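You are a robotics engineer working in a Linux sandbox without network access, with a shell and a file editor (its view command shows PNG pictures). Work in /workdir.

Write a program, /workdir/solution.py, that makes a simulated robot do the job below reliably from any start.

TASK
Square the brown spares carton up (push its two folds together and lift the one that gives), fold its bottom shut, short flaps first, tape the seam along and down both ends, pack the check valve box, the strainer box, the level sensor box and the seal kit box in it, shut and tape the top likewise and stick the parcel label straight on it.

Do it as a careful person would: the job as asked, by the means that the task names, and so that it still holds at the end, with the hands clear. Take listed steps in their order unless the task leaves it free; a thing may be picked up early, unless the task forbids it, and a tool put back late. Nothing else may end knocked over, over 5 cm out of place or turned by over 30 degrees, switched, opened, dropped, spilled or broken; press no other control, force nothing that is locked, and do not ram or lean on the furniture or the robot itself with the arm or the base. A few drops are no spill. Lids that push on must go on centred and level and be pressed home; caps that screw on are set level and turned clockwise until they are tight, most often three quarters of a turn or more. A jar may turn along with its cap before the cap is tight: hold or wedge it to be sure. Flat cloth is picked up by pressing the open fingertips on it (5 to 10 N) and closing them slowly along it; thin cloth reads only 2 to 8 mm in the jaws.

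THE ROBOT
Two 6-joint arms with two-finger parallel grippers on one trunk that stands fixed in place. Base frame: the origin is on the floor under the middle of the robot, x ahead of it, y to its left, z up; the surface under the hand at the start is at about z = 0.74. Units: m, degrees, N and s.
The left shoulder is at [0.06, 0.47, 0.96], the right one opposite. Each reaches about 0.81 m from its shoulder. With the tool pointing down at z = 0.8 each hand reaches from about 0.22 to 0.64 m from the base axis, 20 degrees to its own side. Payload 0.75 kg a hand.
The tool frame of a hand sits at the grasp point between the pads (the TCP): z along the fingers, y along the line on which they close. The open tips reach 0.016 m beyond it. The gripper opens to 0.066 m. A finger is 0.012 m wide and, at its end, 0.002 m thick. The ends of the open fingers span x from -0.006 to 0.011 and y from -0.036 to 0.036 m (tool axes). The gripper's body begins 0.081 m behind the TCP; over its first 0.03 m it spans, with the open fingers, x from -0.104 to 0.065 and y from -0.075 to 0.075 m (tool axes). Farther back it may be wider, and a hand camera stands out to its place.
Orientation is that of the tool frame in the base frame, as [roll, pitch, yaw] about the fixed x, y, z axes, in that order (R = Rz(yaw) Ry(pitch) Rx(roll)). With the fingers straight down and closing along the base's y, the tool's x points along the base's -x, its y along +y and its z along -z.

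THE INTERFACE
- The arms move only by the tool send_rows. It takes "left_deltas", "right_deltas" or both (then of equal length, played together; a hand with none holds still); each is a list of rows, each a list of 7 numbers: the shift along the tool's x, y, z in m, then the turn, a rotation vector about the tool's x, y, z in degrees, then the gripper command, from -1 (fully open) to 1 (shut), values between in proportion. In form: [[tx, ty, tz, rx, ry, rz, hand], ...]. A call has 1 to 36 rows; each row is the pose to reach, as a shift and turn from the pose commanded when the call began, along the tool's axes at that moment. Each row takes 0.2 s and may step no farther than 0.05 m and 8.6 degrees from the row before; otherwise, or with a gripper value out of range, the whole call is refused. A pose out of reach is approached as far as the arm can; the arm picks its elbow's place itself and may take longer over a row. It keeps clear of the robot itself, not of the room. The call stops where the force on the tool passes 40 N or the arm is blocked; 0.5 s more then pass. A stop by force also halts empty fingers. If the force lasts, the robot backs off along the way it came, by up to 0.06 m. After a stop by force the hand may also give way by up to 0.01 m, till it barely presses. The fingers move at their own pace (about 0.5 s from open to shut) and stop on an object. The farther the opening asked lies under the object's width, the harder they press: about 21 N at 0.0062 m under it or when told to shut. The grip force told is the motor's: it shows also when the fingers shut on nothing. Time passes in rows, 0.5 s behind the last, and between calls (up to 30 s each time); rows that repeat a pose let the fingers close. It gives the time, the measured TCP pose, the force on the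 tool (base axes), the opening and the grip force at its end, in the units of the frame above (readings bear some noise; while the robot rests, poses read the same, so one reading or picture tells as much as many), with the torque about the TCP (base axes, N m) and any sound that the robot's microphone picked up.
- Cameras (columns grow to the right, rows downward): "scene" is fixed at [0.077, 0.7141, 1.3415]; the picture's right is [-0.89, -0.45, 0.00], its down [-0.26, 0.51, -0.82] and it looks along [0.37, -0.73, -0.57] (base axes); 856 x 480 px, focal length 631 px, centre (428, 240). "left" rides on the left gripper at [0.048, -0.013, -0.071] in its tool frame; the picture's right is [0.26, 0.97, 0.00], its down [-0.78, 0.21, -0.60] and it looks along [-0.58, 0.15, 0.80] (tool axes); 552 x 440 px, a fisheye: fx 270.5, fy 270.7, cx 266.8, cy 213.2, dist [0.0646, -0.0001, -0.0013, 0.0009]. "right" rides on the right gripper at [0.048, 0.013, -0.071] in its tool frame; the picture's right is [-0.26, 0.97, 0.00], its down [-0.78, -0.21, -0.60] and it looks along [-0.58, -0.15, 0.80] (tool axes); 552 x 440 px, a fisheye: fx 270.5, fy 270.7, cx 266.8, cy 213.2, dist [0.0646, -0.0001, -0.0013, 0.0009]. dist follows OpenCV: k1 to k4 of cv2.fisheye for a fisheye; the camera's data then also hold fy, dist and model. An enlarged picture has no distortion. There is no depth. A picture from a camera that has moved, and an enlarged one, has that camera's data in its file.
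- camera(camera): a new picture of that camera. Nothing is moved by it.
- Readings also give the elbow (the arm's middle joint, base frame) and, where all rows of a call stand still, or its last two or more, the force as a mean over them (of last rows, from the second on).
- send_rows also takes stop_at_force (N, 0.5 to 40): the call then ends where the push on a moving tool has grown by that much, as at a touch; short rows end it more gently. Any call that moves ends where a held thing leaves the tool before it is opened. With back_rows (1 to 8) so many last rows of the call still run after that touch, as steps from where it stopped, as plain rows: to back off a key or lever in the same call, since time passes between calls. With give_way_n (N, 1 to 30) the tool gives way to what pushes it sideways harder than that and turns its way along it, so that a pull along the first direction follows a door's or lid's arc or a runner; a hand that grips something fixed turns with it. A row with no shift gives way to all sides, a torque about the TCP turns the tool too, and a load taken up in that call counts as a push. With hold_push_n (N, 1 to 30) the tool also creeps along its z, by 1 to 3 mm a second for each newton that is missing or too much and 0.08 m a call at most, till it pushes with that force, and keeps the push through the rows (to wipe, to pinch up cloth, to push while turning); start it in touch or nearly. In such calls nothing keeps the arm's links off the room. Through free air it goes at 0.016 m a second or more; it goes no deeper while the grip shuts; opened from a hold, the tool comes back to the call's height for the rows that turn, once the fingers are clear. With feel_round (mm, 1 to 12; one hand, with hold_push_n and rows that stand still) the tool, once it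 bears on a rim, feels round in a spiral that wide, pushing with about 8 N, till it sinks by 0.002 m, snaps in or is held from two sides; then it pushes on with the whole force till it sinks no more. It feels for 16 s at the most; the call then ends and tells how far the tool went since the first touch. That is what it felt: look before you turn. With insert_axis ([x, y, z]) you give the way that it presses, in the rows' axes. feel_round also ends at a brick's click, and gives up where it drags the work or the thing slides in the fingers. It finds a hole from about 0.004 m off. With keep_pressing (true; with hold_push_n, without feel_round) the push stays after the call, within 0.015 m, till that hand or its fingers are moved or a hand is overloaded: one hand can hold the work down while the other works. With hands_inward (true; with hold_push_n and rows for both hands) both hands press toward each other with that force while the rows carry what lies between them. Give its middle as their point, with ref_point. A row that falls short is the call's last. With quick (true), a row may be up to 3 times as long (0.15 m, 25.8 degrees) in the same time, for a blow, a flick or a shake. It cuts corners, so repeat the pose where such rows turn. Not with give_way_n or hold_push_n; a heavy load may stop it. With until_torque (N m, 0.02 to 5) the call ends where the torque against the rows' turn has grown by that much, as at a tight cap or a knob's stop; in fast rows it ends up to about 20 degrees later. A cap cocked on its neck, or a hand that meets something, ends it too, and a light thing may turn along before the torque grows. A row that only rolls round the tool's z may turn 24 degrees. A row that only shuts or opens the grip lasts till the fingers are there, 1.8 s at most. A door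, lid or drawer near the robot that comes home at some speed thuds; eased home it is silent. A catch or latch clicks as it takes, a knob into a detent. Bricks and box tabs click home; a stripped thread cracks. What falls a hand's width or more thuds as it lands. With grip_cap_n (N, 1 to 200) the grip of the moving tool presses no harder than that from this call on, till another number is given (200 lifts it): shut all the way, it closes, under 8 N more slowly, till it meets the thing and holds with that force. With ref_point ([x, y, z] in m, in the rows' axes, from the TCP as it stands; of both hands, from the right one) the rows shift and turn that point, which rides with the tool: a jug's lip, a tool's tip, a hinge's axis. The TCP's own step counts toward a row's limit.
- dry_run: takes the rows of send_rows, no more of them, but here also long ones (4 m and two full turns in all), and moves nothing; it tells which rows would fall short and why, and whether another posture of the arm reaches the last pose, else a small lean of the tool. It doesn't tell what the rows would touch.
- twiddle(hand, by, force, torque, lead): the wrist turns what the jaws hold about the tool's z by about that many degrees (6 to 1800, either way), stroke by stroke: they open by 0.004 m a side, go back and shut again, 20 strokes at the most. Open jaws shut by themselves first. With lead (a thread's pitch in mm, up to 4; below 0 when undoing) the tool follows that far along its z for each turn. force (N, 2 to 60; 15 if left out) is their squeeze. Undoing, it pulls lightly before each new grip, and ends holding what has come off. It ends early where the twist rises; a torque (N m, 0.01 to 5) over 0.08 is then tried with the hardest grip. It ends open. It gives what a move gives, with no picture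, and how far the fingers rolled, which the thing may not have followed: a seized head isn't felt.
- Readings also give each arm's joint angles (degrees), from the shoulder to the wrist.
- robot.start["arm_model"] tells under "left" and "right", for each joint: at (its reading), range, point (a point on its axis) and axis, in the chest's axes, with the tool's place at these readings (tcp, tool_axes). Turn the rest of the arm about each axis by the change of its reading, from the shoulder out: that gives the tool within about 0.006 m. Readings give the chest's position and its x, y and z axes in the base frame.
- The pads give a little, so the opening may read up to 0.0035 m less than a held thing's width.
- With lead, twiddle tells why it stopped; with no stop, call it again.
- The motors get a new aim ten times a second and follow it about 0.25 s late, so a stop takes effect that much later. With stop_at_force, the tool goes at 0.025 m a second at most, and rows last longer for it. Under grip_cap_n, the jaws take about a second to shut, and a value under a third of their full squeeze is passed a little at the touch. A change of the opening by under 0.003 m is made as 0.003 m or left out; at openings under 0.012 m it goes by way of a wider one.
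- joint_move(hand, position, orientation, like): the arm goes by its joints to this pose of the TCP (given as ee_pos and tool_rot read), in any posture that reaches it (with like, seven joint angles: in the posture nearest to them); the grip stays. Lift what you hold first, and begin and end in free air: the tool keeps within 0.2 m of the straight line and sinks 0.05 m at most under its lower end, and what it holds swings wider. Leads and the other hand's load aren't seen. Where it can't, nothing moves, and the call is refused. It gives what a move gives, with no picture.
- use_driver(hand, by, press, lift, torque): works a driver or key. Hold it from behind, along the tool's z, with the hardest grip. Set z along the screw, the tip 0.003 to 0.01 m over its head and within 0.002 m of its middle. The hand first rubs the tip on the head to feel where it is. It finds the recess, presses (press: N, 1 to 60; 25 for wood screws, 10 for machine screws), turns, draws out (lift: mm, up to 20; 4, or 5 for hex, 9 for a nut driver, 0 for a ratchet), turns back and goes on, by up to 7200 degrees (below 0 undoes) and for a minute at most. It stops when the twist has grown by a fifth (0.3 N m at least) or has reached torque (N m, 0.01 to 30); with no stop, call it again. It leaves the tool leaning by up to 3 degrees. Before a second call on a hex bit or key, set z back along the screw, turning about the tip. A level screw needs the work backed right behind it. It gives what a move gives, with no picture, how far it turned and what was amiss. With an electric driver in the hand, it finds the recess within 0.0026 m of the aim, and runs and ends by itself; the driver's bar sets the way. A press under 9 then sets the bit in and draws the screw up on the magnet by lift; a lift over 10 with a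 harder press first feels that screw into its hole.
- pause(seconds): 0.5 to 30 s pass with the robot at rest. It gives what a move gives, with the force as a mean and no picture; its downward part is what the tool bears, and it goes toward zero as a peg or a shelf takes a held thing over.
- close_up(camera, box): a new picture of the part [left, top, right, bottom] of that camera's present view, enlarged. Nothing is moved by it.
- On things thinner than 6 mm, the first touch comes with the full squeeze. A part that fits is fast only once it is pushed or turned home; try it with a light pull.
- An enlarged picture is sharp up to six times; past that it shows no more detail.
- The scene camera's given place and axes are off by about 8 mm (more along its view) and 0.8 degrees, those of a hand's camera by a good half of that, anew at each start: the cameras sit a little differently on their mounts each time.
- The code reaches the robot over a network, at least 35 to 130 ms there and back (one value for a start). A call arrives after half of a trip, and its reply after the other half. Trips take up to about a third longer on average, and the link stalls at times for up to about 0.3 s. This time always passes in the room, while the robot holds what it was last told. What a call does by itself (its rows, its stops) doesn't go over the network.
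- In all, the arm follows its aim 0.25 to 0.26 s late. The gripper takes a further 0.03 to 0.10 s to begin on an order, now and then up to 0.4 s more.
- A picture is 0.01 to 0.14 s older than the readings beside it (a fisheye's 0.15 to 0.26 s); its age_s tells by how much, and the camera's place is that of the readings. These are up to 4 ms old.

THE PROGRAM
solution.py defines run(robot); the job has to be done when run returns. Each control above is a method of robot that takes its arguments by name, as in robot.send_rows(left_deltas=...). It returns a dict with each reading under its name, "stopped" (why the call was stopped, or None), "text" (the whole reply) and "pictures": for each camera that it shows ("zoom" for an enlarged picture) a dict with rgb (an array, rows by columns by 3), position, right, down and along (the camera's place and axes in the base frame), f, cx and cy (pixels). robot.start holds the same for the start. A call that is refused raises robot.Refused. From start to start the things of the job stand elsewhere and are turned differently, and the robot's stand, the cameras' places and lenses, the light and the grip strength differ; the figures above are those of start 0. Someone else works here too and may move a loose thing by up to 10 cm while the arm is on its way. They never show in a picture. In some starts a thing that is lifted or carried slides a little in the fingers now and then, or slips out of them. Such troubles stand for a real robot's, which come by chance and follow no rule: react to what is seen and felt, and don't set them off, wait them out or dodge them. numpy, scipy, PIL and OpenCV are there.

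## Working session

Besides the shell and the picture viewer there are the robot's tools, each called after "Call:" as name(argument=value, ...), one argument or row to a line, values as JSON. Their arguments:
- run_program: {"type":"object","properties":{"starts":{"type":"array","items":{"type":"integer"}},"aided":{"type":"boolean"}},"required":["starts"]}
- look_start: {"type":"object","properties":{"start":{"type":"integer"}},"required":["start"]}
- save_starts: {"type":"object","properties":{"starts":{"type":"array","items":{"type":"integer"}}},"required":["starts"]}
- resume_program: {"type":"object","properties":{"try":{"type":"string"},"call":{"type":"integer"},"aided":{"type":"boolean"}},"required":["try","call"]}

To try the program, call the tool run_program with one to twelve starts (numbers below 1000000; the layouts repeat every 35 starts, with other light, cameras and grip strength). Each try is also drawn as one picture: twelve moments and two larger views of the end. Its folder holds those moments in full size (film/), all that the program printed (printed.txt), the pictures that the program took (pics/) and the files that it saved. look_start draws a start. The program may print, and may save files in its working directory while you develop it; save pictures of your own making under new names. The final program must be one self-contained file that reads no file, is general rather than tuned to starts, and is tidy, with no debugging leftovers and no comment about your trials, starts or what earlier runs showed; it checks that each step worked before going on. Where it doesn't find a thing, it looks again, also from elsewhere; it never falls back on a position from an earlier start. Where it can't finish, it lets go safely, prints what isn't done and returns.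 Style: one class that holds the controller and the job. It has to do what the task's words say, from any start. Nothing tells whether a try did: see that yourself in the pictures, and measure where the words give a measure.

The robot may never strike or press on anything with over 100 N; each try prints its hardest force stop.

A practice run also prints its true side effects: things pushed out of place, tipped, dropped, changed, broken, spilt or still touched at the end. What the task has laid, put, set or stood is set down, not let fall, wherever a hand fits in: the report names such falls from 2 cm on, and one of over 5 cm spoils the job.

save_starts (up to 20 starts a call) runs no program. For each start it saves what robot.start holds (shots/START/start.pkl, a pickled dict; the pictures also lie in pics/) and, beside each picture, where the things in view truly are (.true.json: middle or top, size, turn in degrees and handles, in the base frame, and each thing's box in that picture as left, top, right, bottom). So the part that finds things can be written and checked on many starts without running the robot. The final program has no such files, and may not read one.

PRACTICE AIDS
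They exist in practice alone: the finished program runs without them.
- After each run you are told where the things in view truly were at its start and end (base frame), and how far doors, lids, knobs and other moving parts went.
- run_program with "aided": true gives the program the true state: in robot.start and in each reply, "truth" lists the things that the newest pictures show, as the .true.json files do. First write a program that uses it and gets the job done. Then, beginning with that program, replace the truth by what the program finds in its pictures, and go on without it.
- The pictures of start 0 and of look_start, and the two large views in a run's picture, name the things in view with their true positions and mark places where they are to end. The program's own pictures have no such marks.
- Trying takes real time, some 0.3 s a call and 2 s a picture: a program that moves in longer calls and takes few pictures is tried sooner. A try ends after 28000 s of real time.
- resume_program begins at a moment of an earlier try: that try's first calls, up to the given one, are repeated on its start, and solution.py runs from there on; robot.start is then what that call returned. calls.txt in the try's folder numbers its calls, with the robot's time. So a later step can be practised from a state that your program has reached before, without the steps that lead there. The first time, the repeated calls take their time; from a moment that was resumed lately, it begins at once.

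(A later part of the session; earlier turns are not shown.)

```bash
cd /workdir && wc -l src/*.py && cat src/55_boxes.py
```

```text
   321 src/00_geom.py
   353 src/10_vision.py
   341 src/20_motion.py
    66 src/30_look.py
   154 src/35_find.py
    76 src/45_plan.py
   290 src/50_carton.py
   166 src/55_boxes.py
   220 src/60_tape.py
    69 src/65_label.py
   145 src/70_job.py
     4 src/99_run.py
  2205 total
    # ---- boxes

    def size(self, name):
        """Length, width and height of a box as it lies."""
        frame, half, _ = built(self.forms[name])[0]
        return 2 * np.abs(frame[:3, :3] @ half)

    def footprint(self, name):
        length, width, _ = self.size(name)
        return outline(-length / 2, length / 2, width / 2, 0)

    def may_have_toppled(self, name):
        toppled = partial(box_shape, name, True) if name in BOXES else upturned_gun_shape
        self.forms[name] = MODELS[name][:1]
        self.mishaps[name] = [self.forms[name], (toppled,)]

    def choose_grip(self, name, tilts, along=0.0, leans=(0,)):
        """The easiest grip across a box's width, as (cost, tool pose in the box's frame); the first tilt is best."""
        _, width, height = self.size(name)
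        choices = [(roll, tilt, lean) for roll in ROLLS for tilt in tilts for lean in leans]
        grips = [roll @ pose((along, 0, height - 0.005), rx(lean) @ leaning(tilt, 0, "under"))
                 for roll, tilt, lean in choices]
        ways = [descent(self.things[name] @ grip) for grip in grips]
        costs = [abs(tilt - tilts[0]) / 15 + abs(lean) / 6 for _, tilt, lean in choices]
        cost, which, _ = self.easiest("left", ways, costs, (name,), width + 0.02)
        return cost, None if which is None else grips[which]

    def take_box(self, name, choose):
        """Picks a box up with the grip that choose() gives."""

        def approach():
            held = choose()[1]
            if held is None:
                raise Trouble(f"the {name} box is out of reach")
            self.approach("left", descent(self.things[name] @ held), gap=self.size(name)[1] + 0.02, without=(name,))
            return held

        held = self.close_in(name, ["left"], approach)
        grip, width = self.things[name] @ held, self.size(name)[1]
        self.glide(left=[shifted(grip, UP * rise) for rise in (0.06, 0.035)])
        self.settle("left")
        self.confirm(name, "left")
        self.glide(left=grip, step=0.008)
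        self.settle("left")
        if self.lag("left") < 0.009:
            self.jaws(left=0)
        if abs(self.opening("left") - width + 0.002) > 0.005:
            self.may_have_toppled(name)
            raise Trouble(f"the fingers missed the {name} box")
        self.hold("left", name, held, self.footprint(name))
        self.back_off("left", UP * 0.06)

    def release_box(self, name, room):
        """Opens the jaws a little wider than the box, once it is felt to be still held and in its place."""
        width = self.size(name)[1]
        if self.opening("left") < width / 2 or self.lag("left") > 0.015:
            raise Trouble(f"the {name} box did not get to its place")
        self.jaws(left=width + room)
        self.unload("left")

    def put_box(self):
        """Puts the held box on a free spot, turned so that it is easy to pack from there."""
        name, held = self.holding["left"], self.held["left"]
        spot = self.free_spot(name)
        spots = [spot @ pose(matrix=rz(angle)) @ roll for angle in (0, 15, -15) for roll in ROLLS]
        spot = spots[self.approach("left", *[[shifted(spot @ held, UP * 0.07), spot @ held] for spot in spots], without=())]
        self.glide(left=shifted(spot @ held, UP * 0.025))
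        self.settle("left")
        self.glide(left=shifted(spot @ held, UP * 0.001), step=0.005)
        self.release_box(name, 0.018)
        self.note(name, spot)
        self.back_off("left", UP * 0.07)

    def drag_box(self, name, choose):
        """Drags a box under a fingertip, to a place where choose() finds an easier grip."""
        start, height, others = self.things[name], self.size(name)[2], self.obstacles((name, "table"))
        toward, ring = heading(SHOULDER["left"] - start[:3, 3]), carry(start, self.footprint(name) + UP * 0.005)
        stations = [(0.07, 0.3), (0,), (0, 0.5), (0, 1), (0.06, 1)]
        styles = [{"tilt": tilt, "swing": swing} for swing in (0, -25, 25) for tilt in (45, 58, 33)]

        def finger(pull, hand, rise, share=0.0, tilt=55, swing=0):
            box = self.things[name]
            spot = carry(box, (0.012 * np.sign(box[:3, 0] @ pull), 0, height))
            return tool_at(spot + UP * rise + pull * share, leaning(tilt, toward + swing), (0, 0, TIP))

        def cost(pull):
            way = np.vstack([ring + pull * share for share in np.linspace(0.3, 1, 5)])
            blocked = max(0, 0.015 - distances(others, way).min(), 0.02 - self.inside(way)) / 0.002
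            if blocked > 6:
                return 100 + blocked
            ways = [[finger(pull, "left", *station, **style) @ roll for station in stations] for style in styles for roll in ROLLS]
            effort = self.easiest("left", ways, without=(name,), gap=0)[0]
            self.things[name] = shifted(start, pull)
            grip = min(choose()[0], 20 + np.linalg.norm(self.things[name][:3, 3] - SHOULDER["left"]) / 0.03)
            self.things[name] = start
            return blocked + 2 * effort + grip + np.linalg.norm(pull) / 0.08

        pull = min((rz(toward + swing)[:, 0] * far for swing in range(-80, 81, 20) for far in (0.06, 0.11, 0.16)), key=cost)
        drag = partial(self.line_up(name, partial(finger, pull), stations, {"left": 0}, styles), "left")
        self.glide(left=drag(0.015))
        self.settle("left")
        self.glide(left=drag(0), step=0.003, pushes={"left": -UP * 4})
        self.glide(left=drag(0, 1), step=0.005)
        self.back_off("left", UP * 0.06)
        self.note(name, shifted(self.things[name], pull))

    def move_box(self, name):
        choose = partial(self.choose_grip, name, (15, 0, 28, 40, 50), leans=(0, 12, -12))
        for _ in range(3):
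            if choose()[0] > 9:
                self.drag_box(name, choose)
                self.inspect(name, "left")
        self.take_box(name, choose)
        self.put_box()

    def in_the_way(self, name):
        return distances(self.work_area(), carry(self.things[name], self.footprint(name))).min() < 0

    def clear_boxes(self):
        """Moves the boxes that lie where the carton is worked on, or that could not be packed from where they lie."""
        for name in sorted(BOXES, key=lambda name: np.linalg.norm(self.things[name][:3, 3] - SHOULDER["left"])):
            if self.in_the_way(name) or self.packing_grip(name)[0] > 4:
                self.move_box(name)

    @staticmethod
    def packing_style(name):
        """The hand's tilt and its place along the box, so that it fits between the short flaps."""
        return (31, 0.018) if SLOTS[name][0] < 0 else (15, -0.007)

    def packing_grip(self, name):
        tilt, along = self.packing_style(name)
        return self.choose_grip(name, (tilt, tilt - 9, tilt + 9), along)

    def pack(self, name):
        if self.tries:
            self.inspect(name, "left")
        if self.packing_grip(name)[0] > 6:
            self.move_box(name)
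        self.inspect("carton", "left")
        self.take_box(name, partial(self.packing_grip, name))
        (tilt, along), (x, y) = self.packing_style(name), SLOTS[name]
        grip = pose((along, 0, self.size(name)[2] - 0.005), leaning(tilt, 0, "under"))

        def slot(rise, share=1.0):
            high = max(0, rise - 0.11) / 0.08
            axes = ry(16 * high) @ rx(11 * np.sign(y) * (1 - high))
            return self.carton @ pose((x * (1 - 0.25 * high), y * share, 0.033 + rise), axes) @ pose((0, 0, -0.017)) @ grip

        self.approach("left", [slot(0.19), slot(0.11), slot(0)])
        self.glide(left=slot(0.11))
        self.settle("left")
        self.glide(left=slot(0.04), step=0.01)
        self.settle("left")
        self.glide(left=slot(0), step=0.005)
        self.release_box(name, 0.007)
        del self.things[name]
        self.glide(left=[slot(0.04, 0.85), slot(0.11, 0.7), slot(0.19, 0.6)], step=0.012)

    def in_carton(self, name, views):
        """Whether pictures show a fair patch of a box's colour inside the carton."""
        length, width, height = BOXES[name]
        cells = carry(self.carton, grid((-0.105, -0.07), (0.105, 0.07), 0.004) + UP * (height + 0.005))
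        colour = COLOUR[box_shape(name)[0][2]]
        shown = np.any([likeness(tints_at(view, project(view, cells[None]))[0], colour) > 0.7 for view in views], 0)
        return shown.sum() * 0.004 ** 2 > 0.25 * length * width
```

```bash
cd /workdir && cat src/20_motion.py src/45_plan.py
```

```text
# ---------------------------------------- the hands' poses at the carton

CHISEL = {"left": (0, 0, TIP), "right": (0, -JAW / 2, TIP)}


def chisel(hand, x, z, tilt=41):
    """A fingertip at a fold of the lying carton: the left jaws are shut, of the open right ones the lower is used."""
    return tool_at((x, 0, z), leaning(tilt, OWN_END[hand]) @ rz(OWN_END[hand]), CHISEL[hand])


def spindle(hand, out, angle=0.0, toward=0):
    """Fingertips on an end wall, for a roll about x: the shut left ones are a pivot, the open right ones turn."""
    axes = leaning(55, toward) if hand == "left" else rx(angle) @ leaning(90, 180, "under")
    return tool_at((SIDE[hand] * out, 0, 0), axes, (0, 0, TIP))


def flap_grip(hand, shut, angle, back=0.0, tilt=60):
    """The jaws astride the end of a long flap that is folded in by an angle: the near flap for the left hand."""
    s = SIDE[hand]
    flap = pose((0, s * 0.073, shut - 0.0025), rx(s * angle))
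    return flap @ tool_at((s * 0.088, 0, 0.052), leaning(tilt, OWN_END[hand], "over"), (0, 0, back))


def descent(grip):
    """The way of a hand down to a grip, from where its camera sees the thing."""
    return [grip @ pose((0, 0, -0.09)), shifted(grip, UP * 0.06), grip]


def sweep(hand, tools):
    """Points of the hand in all of these poses, with the left jaws shut and the right ones open."""
    return np.vstack([carry(tool, hand_points(JAW * (hand == "right"))) for tool in tools])


# --------------------------------------------------------------- the robot

class CartonPacker:
    """The controller of both arms, and the job."""

    def __init__(self, robot):
        self.robot = robot
        self.reading = robot.start
        self.heard = []
        self.errors = {hand: ERRORS.copy() for hand in SIDE}
        self.mount = {hand: inv(self.read_pose(hand)) @ camera_pose(robot.start["pictures"][hand]) for hand in SIDE}
        self.table_tint = {}
        self.load = {hand: None for hand in SIDE}
        self.cargo = {hand: np.zeros((0, 3)) for hand in SIDE}
        self.gap = {hand: JAW for hand in SIDE}
        self.push = {hand: np.zeros(3) for hand in SIDE}
        self.tip = {hand: np.zeros(3) for hand in SIDE}
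        self.command = {hand: self.read_pose(hand) for hand in SIDE}
        self.goal = {hand: self.joints(hand) for hand in SIDE}
        self.drag = {hand: np.zeros(6) for hand in SIDE}
        self.trim = {hand: np.zeros(6) for hand in SIDE}
        self.adrift = {hand: True for hand in SIDE}
        self.blocks = {"table": [block(pose(), (0, -2, 0), (2, 2, TABLE))],
                       "stand": [block(pose(), (-1, -0.7, 0), (0.18, 0.7, PLATE))]}
        self.gun_home = self.gun_spot = None
        self.things, self.forms = {}, {name: model[:1] for name, model in MODELS.items()}
        self.mishaps = {name: [] for name in MODELS}
        self.holding, self.held = dict.fromkeys(SIDE), dict.fromkeys(SIDE)
        self.tries = 0

    # ---- readings

    def call(self, name, **arguments):
        reply = getattr(self.robot, name)(**arguments)
        self.reading = {**self.reading, **reply}
        self.heard += str(reply.get("heard", "")).replace(",", " ").split()
        return reply

    def read_pose(self, hand):
        axes = Rotation.from_euler("xyz", self.reading[hand + "_tool_rot"], degrees=True)
        return pose(self.reading[hand + "_ee_pos"], axes.as_matrix())

    def read_joints(self, hand):
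        return np.delete(np.array(self.reading[hand + "_joint angles"], float), 2)

    def joint_error(self, hand, q):
        return self.errors[hand][:6] + self.errors[hand][6:12] * weight_torques(hand, q, self.load[hand])

    def joints(self, hand):
        """The true joint angles, as far as the calibration knows them."""
        q = self.read_joints(hand)
        return q + self.joint_error(hand, q)

    def where(self, hand):
        return forward(hand, self.joints(hand))

    def aimed(self, hand):
        return forward(hand, self.goal[hand])

    def opening(self, hand):
        return self.reading[hand + "_opening"]

    def lag(self, *hands):
        """How far the tools are held back from their aims, at most."""
        return max(np.linalg.norm((self.where(hand) - self.aimed(hand))[:3, 3]) for hand in hands)

    def hold(self, hand, name, held, points):
        """Notes what a hand holds: held is the tool's pose in the thing's frame, and points are its outline."""
        self.holding[hand], self.held[hand], self.cargo[hand] = name, held, carry(inv(held), points)
        self.blocks.pop(name, None)

    def unload(self, hand):
        self.holding[hand], self.load[hand], self.tip[hand], self.cargo[hand] = None, None, np.zeros(3), np.zeros((0, 3))

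    # ---- motion

    def command_for(self, hand, q, drag, push=(0, 0, 0)):
        """The pose to ask for, so that the joints come to rest at q despite sag, friction and a push."""
        torques = weight_torques(hand, q, self.load[hand])
        sag = vec(0, 0.21, 0.08, 0.6, 0.25, 0) * torques
        friction = vec(0.13, 0.5 + 0.06 * torques[1], 0.25, 0.1, 0.15, 0.15)
        asked = q - self.joint_error(hand, q) - sag + friction * drag + self.trim[hand]
        asked += GIVE * push_torques(hand, q, push, self.tip[hand])
        asked[2] = max(asked[2], 19)
        return forward(hand, asked)

    def anchor(self, hand):
        """Makes the commanded pose known again, in free air."""
        q, self.trim[hand], self.drag[hand] = self.joints(hand), np.zeros(6), np.zeros(6)
        target = self.command_for(hand, q, 0)
        angles = Rotation.from_matrix(target[:3, :3]).as_euler("xyz", degrees=True)
        try:
            reply = self.call("joint_move", hand=hand, position=target[:3, 3].tolist(), orientation=angles.tolist(),
                              like=np.insert(q, 2, 0).tolist())
        except self.robot.Refused:
            return
        self.command[hand], self.goal[hand], self.adrift[hand] = target, q, bool(reply["stopped"])

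    def follow(self, paths, gaps=None, pushes=None, rest=0):
        """Plays joint paths of one or both arms together.

        gaps are the jaws' openings: one value, or a list spread over the path.
        pushes are forces to exert; they build up along the path and then stay.
        """
        moving = max(len(path) for path in paths.values())
        steps = [{} for _ in range(moving + rest)]
        for hand, path in paths.items():
            q, drag = self.goal[hand], self.drag[hand]
            gap = np.atleast_1d((gaps or {}).get(hand, self.gap[hand]))
            push = np.asarray((pushes or {}).get(hand, self.push[hand]), float)
            for i, step in enumerate(steps):
                goal, share = path[min(i, len(path) - 1)], min((i + 1) / moving, 1)
                drag = np.clip(drag + (goal - q) / 0.4, -1, 1)
                force = self.push[hand] + (push - self.push[hand]) * share
                step[hand] = (self.command_for(hand, goal, drag, force), goal, drag, force,
                              np.interp(share, np.linspace(0, 1, len(gap)), gap))
                q = goal
        stops = 0
        while steps:
            steps = self.bridged(steps)
            stopped = self.send(steps[:36])
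            if not stopped:
                steps = steps[36:]
                continue
            stops += 1
            if stops > 1 or "force" not in stopped and "reach" not in stopped:
                raise Trouble(stopped)
            misses = [sum(np.abs(step[hand][1] - self.goal[hand]).sum() for hand in step) for step in steps[:36]]
            steps = steps[int(np.argmin(misses)) + 2 * ("reach" in stopped):]

    def bridged(self, steps):
        """The steps, with more of them wherever one would be too long for a row."""
        hands, out = list(steps[0]), []
        last = {hand: self.command[hand] for hand in hands}
        for step in steps:
            between = spread([[last[hand], step[hand][0]] for hand in hands], 0.045, 8.2)
            out += [{hand: (poses[i], *step[hand][1:]) for hand, poses in zip(hands, between)}
                    for i in range(len(between[0]))]
            last = {hand: step[hand][0] for hand in hands}
        return out

    def send(self, steps):
        """Sends one call of rows and tells why it stopped, if it did."""
        rows = {}
        for hand in steps[0]:
            moves = [(inv(self.command[hand]) @ step[hand][0], 1 - 2 * step[hand][4] / JAW) for step in steps]
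            rows[hand + "_deltas"] = [[*map(float, (*move[:3, 3], *turn_of(move), np.clip(grip, -1, 1)))]
                                      for move, grip in moves]
        reply = self.call("send_rows", **rows)
        stopped = reply["stopped"] or next((key for key in reply if "out of reach" in key), None)
        for hand, step in steps[-1].items():
            self.command[hand], self.goal[hand], self.drag[hand], self.push[hand], self.gap[hand] = step
        for hand in SIDE:
            if stopped and (hand in steps[0] or hand in stopped):
                self.goal[hand], self.adrift[hand], self.push[hand] = self.joints(hand), True, np.zeros(3)
                self.command[hand] = self.read_pose(hand) if reply["stopped"] else self.command_for(
                    hand, self.goal[hand], self.drag[hand])
        return stopped

    def glide(self, left=None, right=None, step=0.02, twist=6.0, rest=1, **options):
        """Moves the tools along straight lines through the given poses."""
        ways = {hand: way if isinstance(way, list) else [way]
                for hand, way in (("left", left), ("right", right)) if way is not None}
        legs = max(len(way) for way in ways.values())
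        ways = {hand: [self.aimed(hand)] + (way + [way[-1]] * legs)[:legs] for hand, way in ways.items()}
        for finer in (1, 4):
            poses = dict(zip(ways, spread(list(ways.values()), step / finer, twist / finer)))
            paths = {hand: trace(hand, self.goal[hand], poses[hand]) for hand in ways}
            if all(paths.values()):
                return self.follow(paths, rest=rest, **options)
        hand = next(hand for hand in ways if not paths[hand])
        raise Trouble(f"the {hand} hand cannot reach {poses[hand][-1][:3, 3].round(3)}")

    def settle(self, *hands, within=0.002, rounds=3):
        """Trims the command till the tools stand where they are aimed."""
        for _ in range(rounds):
            off = [hand for hand in hands if self.lag(hand) > within]
            if not off:
                break
            for hand in off:
                self.trim[hand] = np.clip(self.trim[hand] + 0.8 * (self.goal[hand] - self.joints(hand)), -1.5, 1.5)
            self.follow({hand: [self.goal[hand]] for hand in off}, rest=1)

    def jaws(self, left=None, right=None):
        gaps = {hand: gap for hand, gap in (("left", left), ("right", right)) if gap is not None}
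        self.follow({hand: [self.goal[hand]] for hand in gaps}, gaps, rest=3)

    # ---- free travel

    def obstacles(self, without=()):
        return [one for name, some in self.blocks.items() if name not in without for one in some]

    def body(self, hand, q, gap=JAW):
        """Points of the hand, of what it holds and of the forearm, and the thickness round each."""
        tool, _, places = links(hand, q)
        points = np.vstack([carry(tool, np.vstack([hand_points(gap), self.cargo[hand]])),
                            np.linspace(places[2], places[3], 7)])
        return points, 0.04 * (np.arange(len(points)) >= len(points) - 7)

    def room(self, hand, q, without=(), gap=JAW):
        """The free space between an arm and each obstacle, the other arm last."""
        points, thick = self.body(hand, q, gap)
        space = (distances(self.obstacles(without), points) - thick).min(1)
        others, thicker = self.body(OTHER[hand], self.goal[OTHER[hand]])
        return np.append(space, (cdist(points, others) - thick[:, None] - thicker).min() - 0.02)

    def route(self, hand, goal):
        """Joint waypoints to the goal that keep clear of all obstacles."""
        start, lever = self.goal[hand], vec(10, 10, 8, 4, 4, 3) / 1000
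        need = np.minimum(0.03, np.minimum(self.room(hand, start), self.room(hand, goal)) - 0.003)
        known = {}

        def free(a, b):
            key = (*a, *b)
            if key not in known:
                shares = np.linspace(0, 1, 3 + int(np.abs(b - a) @ lever / 0.04))[1:]
                shares = shares[np.argsort(np.abs(shares - 0.5))]
                known[key] = all((self.room(hand, a + (b - a) * share) >= need).all() for share in shares)
            return known[key]

        def exits(q):
            tool = forward(hand, q)
            moves = [UP * 0.06, UP * 0.13, UP * 0.22, -tool[:3, 2] * 0.06, UP * 0.07 - tool[:3, 2] * 0.1]
            found = [inverse(hand, shifted(tool, move), q) for move in moves]
            found += [q - vec(0, more, 0, 0, 0, 0) for more in (15, 30, 50)]
            return [q] + [p for p in found if p is not None and abs(p[3] - q[3]) < 60 and p[1] > -70]

        ways = [[start, a, b, goal] for a in exits(start) for b in exits(goal)]
        ways.sort(key=lambda way: (np.abs(np.diff(way, axis=0)) @ lever).sum())
        chance = np.random.default_rng(0)
        for way in [ways[i] for i in chance.integers(len(ways), size=400)]:
            middle = (way[1] + way[2]) / 2 + chance.normal(size=6) * (20, 15, 20, 15, 25, 15) - (0, 20, 0, 0, 0, 0)
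            ways.append(way[:2] + [np.clip(middle, LOW + (10, 35, 45, 10, 10, 10), HIGH - 20)] + way[2:])
        for way in ways:
            legs = [(a, b) for a, b in zip(way, way[1:]) if a is not b]
            if all(free(a, b) for a, b in legs):
                return [b for _, b in legs]
        raise Trouble(f"the {hand} arm finds no free way")

    def travel(self, hand, goal, gap=None):
        """Moves an arm through free air to joint angles."""
        if self.adrift[hand]:
            self.anchor(hand)
        self.trim[hand], path = np.zeros(6), [self.goal[hand]]
        for end in self.route(hand, goal):
            probes = [forward(hand, q) for q in np.linspace(path[-1], end, 13)]
            moves = [inv(a) @ b for a, b in zip(probes, probes[1:])]
            count = 12 * max(max(np.linalg.norm(m[:3, 3]) / 0.035, np.linalg.norm(turn_of(m)) / 7) for m in moves)
            count = int(np.ceil(max(count, np.abs(end - path[-1]).max() / 10, 1)))
            path += list(np.linspace(path[-1], end, count + 1)[1:])
        self.follow({hand: path[1:]}, None if gap is None else {hand: gap}, {hand: np.zeros(3)}, rest=1)

    def effort(self, hand, path, without, gap=JAW):
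        """How awkward a joint path is: near limits, or near things that are not being worked on."""
        blocks, bodies = self.obstacles(without), [self.body(hand, q, gap) for q in path[::-max(3, len(path) // 12)]]
        return strain(path) + max(np.maximum(0.012 + thick - distances(blocks, points), 0).sum()
                                  for points, thick in bodies) / 0.01

    def easiest(self, hand, ways, costs=None, without=("carton",), gap=JAW):
        """The cost and number of the easiest way, and the joint angles to begin it with."""
        costs = costs or [0] * len(ways)
        options = [(self.effort(hand, path, without, gap) + np.abs(path[0] - self.goal[hand]).sum() / 400 + costs[i],
                    i, path[0]) for i, way in enumerate(ways) for path in postures(hand, way)]
        return min(options, key=lambda option: option[0], default=(np.inf, None, None))

    def approach(self, hand, *ways, gap=None, **options):
        """Goes to the start of the easiest way, in a posture that can follow it. Tells which way that is."""
        _, which, first = self.easiest(hand, ways, gap=self.gap[hand] if gap is None else gap, **options)
        if first is None:
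            raise Trouble(f"the {hand} hand cannot work at {ways[0][-1][:3, 3].round(3)}")
        self.travel(hand, first, gap)
        return which

    def line_up(self, name, tool, stations, gaps, styles=({},)):
        """Brings hands to the first station of a move on a thing, each in the style and roll that suit it best.

        tool(hand, *station, **style) gives a pose; the result is that function with the choices made.
        """
        options, chosen = [(style, roll) for style in styles for roll in ROLLS], {}

        def approach():
            if name == "carton" and len(gaps) == 1:
                self.park(OTHER[next(iter(gaps))])
            for hand, gap in gaps.items():
                ways = [[tool(hand, *station, **style) @ roll for station in stations] for style, roll in options]
                costs = [styles.index(style) / 6 for style, _ in options]
                chosen[hand] = options[self.approach(hand, *ways, gap=gap, costs=costs, without=(name,))]

        self.close_in(name, gaps, approach)
        return lambda hand, *station: tool(hand, *station, **chosen[hand][0]) @ chosen[hand][1]

    def both(self, tool, stations, hands=SIDE, **options):
        self.glide(**{hand: [tool(hand, *station) for station in stations] for hand in hands}, **options)

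    def back_off(self, hand, by):
        self.glide(**{hand: shifted(self.aimed(hand), by)}, step=0.012, pushes={hand: np.zeros(3)})

    def withdraw(self, hand):
        """Takes a hand back along its fingers, and then up till it is clear of everything."""
        self.back_off(hand, UP * 0.015 - self.aimed(hand)[:3, 2] * (0 if self.holding[hand] else 0.04))
        for _ in range(6):
            if self.room(hand, self.goal[hand], ("stand",))[:-1].min() < 0.015:
                self.back_off(hand, UP * 0.035 + unit(SHOULDER[hand] - self.aimed(hand)[:3, 3]) * 0.008)

    def park(self, hand):
        if np.abs(self.goal[hand] - PARKED).max() > 1:
            self.travel(hand, PARKED)

    # ---- where to work

    def clearance(self, frame, points, names):
        return distances([one for name in names for one in self.blocks[name]], carry(frame, points)).min()

    def inside(self, points):
        """How far points are from the table's edges."""
        return -distances([self.tabletop], points).max()

    def plan_places(self):
        """Chooses where the carton is squared, where it is folded and packed, and where it is taped."""
        fixed, start = ("label", "leaflet", "gun"), self.carton
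        edge = 0.4 - self.inside(vec(0.4, -0.2, TABLE)[None])
        sheet, upright = outline(-0.26, 0.11, 0.125, 0.01), outline(-0.115, 0.115, 0.09)
        squaring = np.vstack([
            sweep("left", [chisel("left", x, z) for x, z in ((0.11, 0), (0.135, 0), (0.16, 0.1), (0.27, 0.15))]),
            sweep("right", [chisel("right", x, 0) for x in (-0.25, -0.285)]),
            *(outline(0, 0.11 + 1.1 * z, 0.125, z) for z in (0.03, 0.055, 0.08))])
        turning = np.vstack([sweep(hand, [pose((0, -0.035, 0.1)) @ spindle(hand, out, 90) for out in (END, 0.15)])
                             for hand in SIDE])
        at_first = min(0.012, self.clearance(start, sheet, fixed))

        def lack(have, need, scale=0.01):
            return (max(0, need - have) / scale) ** 2

        def from_left(frame, point=(0, 0, 0)):
            return np.linalg.norm(carry(frame, point)[:2] - SHOULDER["left"][:2])

        def flat_cost(frame):
            cost = lack(self.clearance(frame, sheet, fixed), 0.02) + lack(self.clearance(frame, squaring, fixed), 0.02)
            cost += lack(0.61, from_left(frame, (0.11, 0, 0)))
            cost += lack(carry(frame, [(0.11, 0.048, 0), (-0.26, 0.048, 0)])[:, 0].min(), edge + 0.03)
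            cost += lack(self.clearance(blend(start, frame, 0.5), sheet, fixed), at_first, 0.005)
            return cost + (np.linalg.norm(frame[:2, 3] - (0.38, -0.1)) / 0.1) ** 2 + ((yaw_of(frame) - 92) / 15) ** 2

        def bench_cost(frame):
            cost = lack(self.clearance(frame, upright, fixed), 0.02) + lack(self.clearance(frame, turning, fixed), 0.02)
            cost += lack(0.605, from_left(frame)) + lack(frame[0, 3], edge + 0.07)
            cost += lack(0.565, stretch("right", frame @ flap_grip("right", SHUT["top"], -42, 0.08, 70)))
            return cost + (np.linalg.norm(frame[:2, 3] - (0.37, -0.06)) / 0.1) ** 2 + ((yaw_of(frame) - 100) / 10) ** 2

        places = [on_table(x, y, yaw) for x in np.arange(0.3, 0.47, 0.015) for y in np.arange(-0.2, 0.04, 0.015)
                  for yaw in (78, 86, 93, 100, 107)]
        self.flat_place, self.bench = min(places, key=flat_cost), min(places, key=bench_cost)
        if flat_cost(start) < flat_cost(self.flat_place) + 0.5:
            self.flat_place = start
        out = np.clip(edge + 0.11, 0.385, 0.41)
        self.tape_places = {"bottom": on_table(out, -0.187, 125), "top": on_table(out, -0.22, 130)}

    def work_area(self):
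        """What has to be free of boxes for the carton and the hands."""
        areas = [(blend(self.carton, self.flat_place, share), (-0.26, -0.13), (0.13, 0.13)) for share in (0.3, 0.6)]
        areas += [(self.flat_place, (-0.26, -0.13), (0.18, 0.13)), (self.flat_place, (0, -0.05), (0.27, 0.05)),
                  (self.bench, (-0.13, -0.125), (0.15, 0.125)), (self.bench, (0, -0.05), (0.24, 0.05)),
                  (self.tape_places["bottom"], (-0.15, -0.11), (0.15, 0.1))]
        return [block(frame, (*low, -1), (*high, 1)) for frame, low, high in areas]

    def free_spot(self, name):
        """A place for a box that is off the work area, clear of other things and easy to reach."""
        size = self.size(name)
        others = self.obstacles((name, "table", "stand"))
        area, ring = self.work_area(), outline(-size[0] / 2, size[0] / 2, size[1] / 2)
        fingers = outline(-0.02, 0.02, size[1] / 2 + 0.02)

        def cost(frame):
            points = carry(frame, ring)
            margins = (distances(area, points).min() - 0.01, distances(others, points).min() - 0.03,
                       distances(others, carry(frame, fingers)).min() - 0.025,
                       self.inside(points) - 0.03)
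            away = np.linalg.norm(frame[:2, 3] - SHOULDER["left"][:2])
            return (np.minimum(margins, 0) ** 2).sum() / 0.01 ** 2 + ((away - 0.46) / 0.1) ** 2

        spots = [on_table(x, y, heading(SHOULDER["left"][:2] - (x, y)) + 25)
                 for x in np.arange(0.26, 0.63, 0.02) for y in np.arange(0.06, 0.6, 0.02)]
        return min(spots, key=cost)
```

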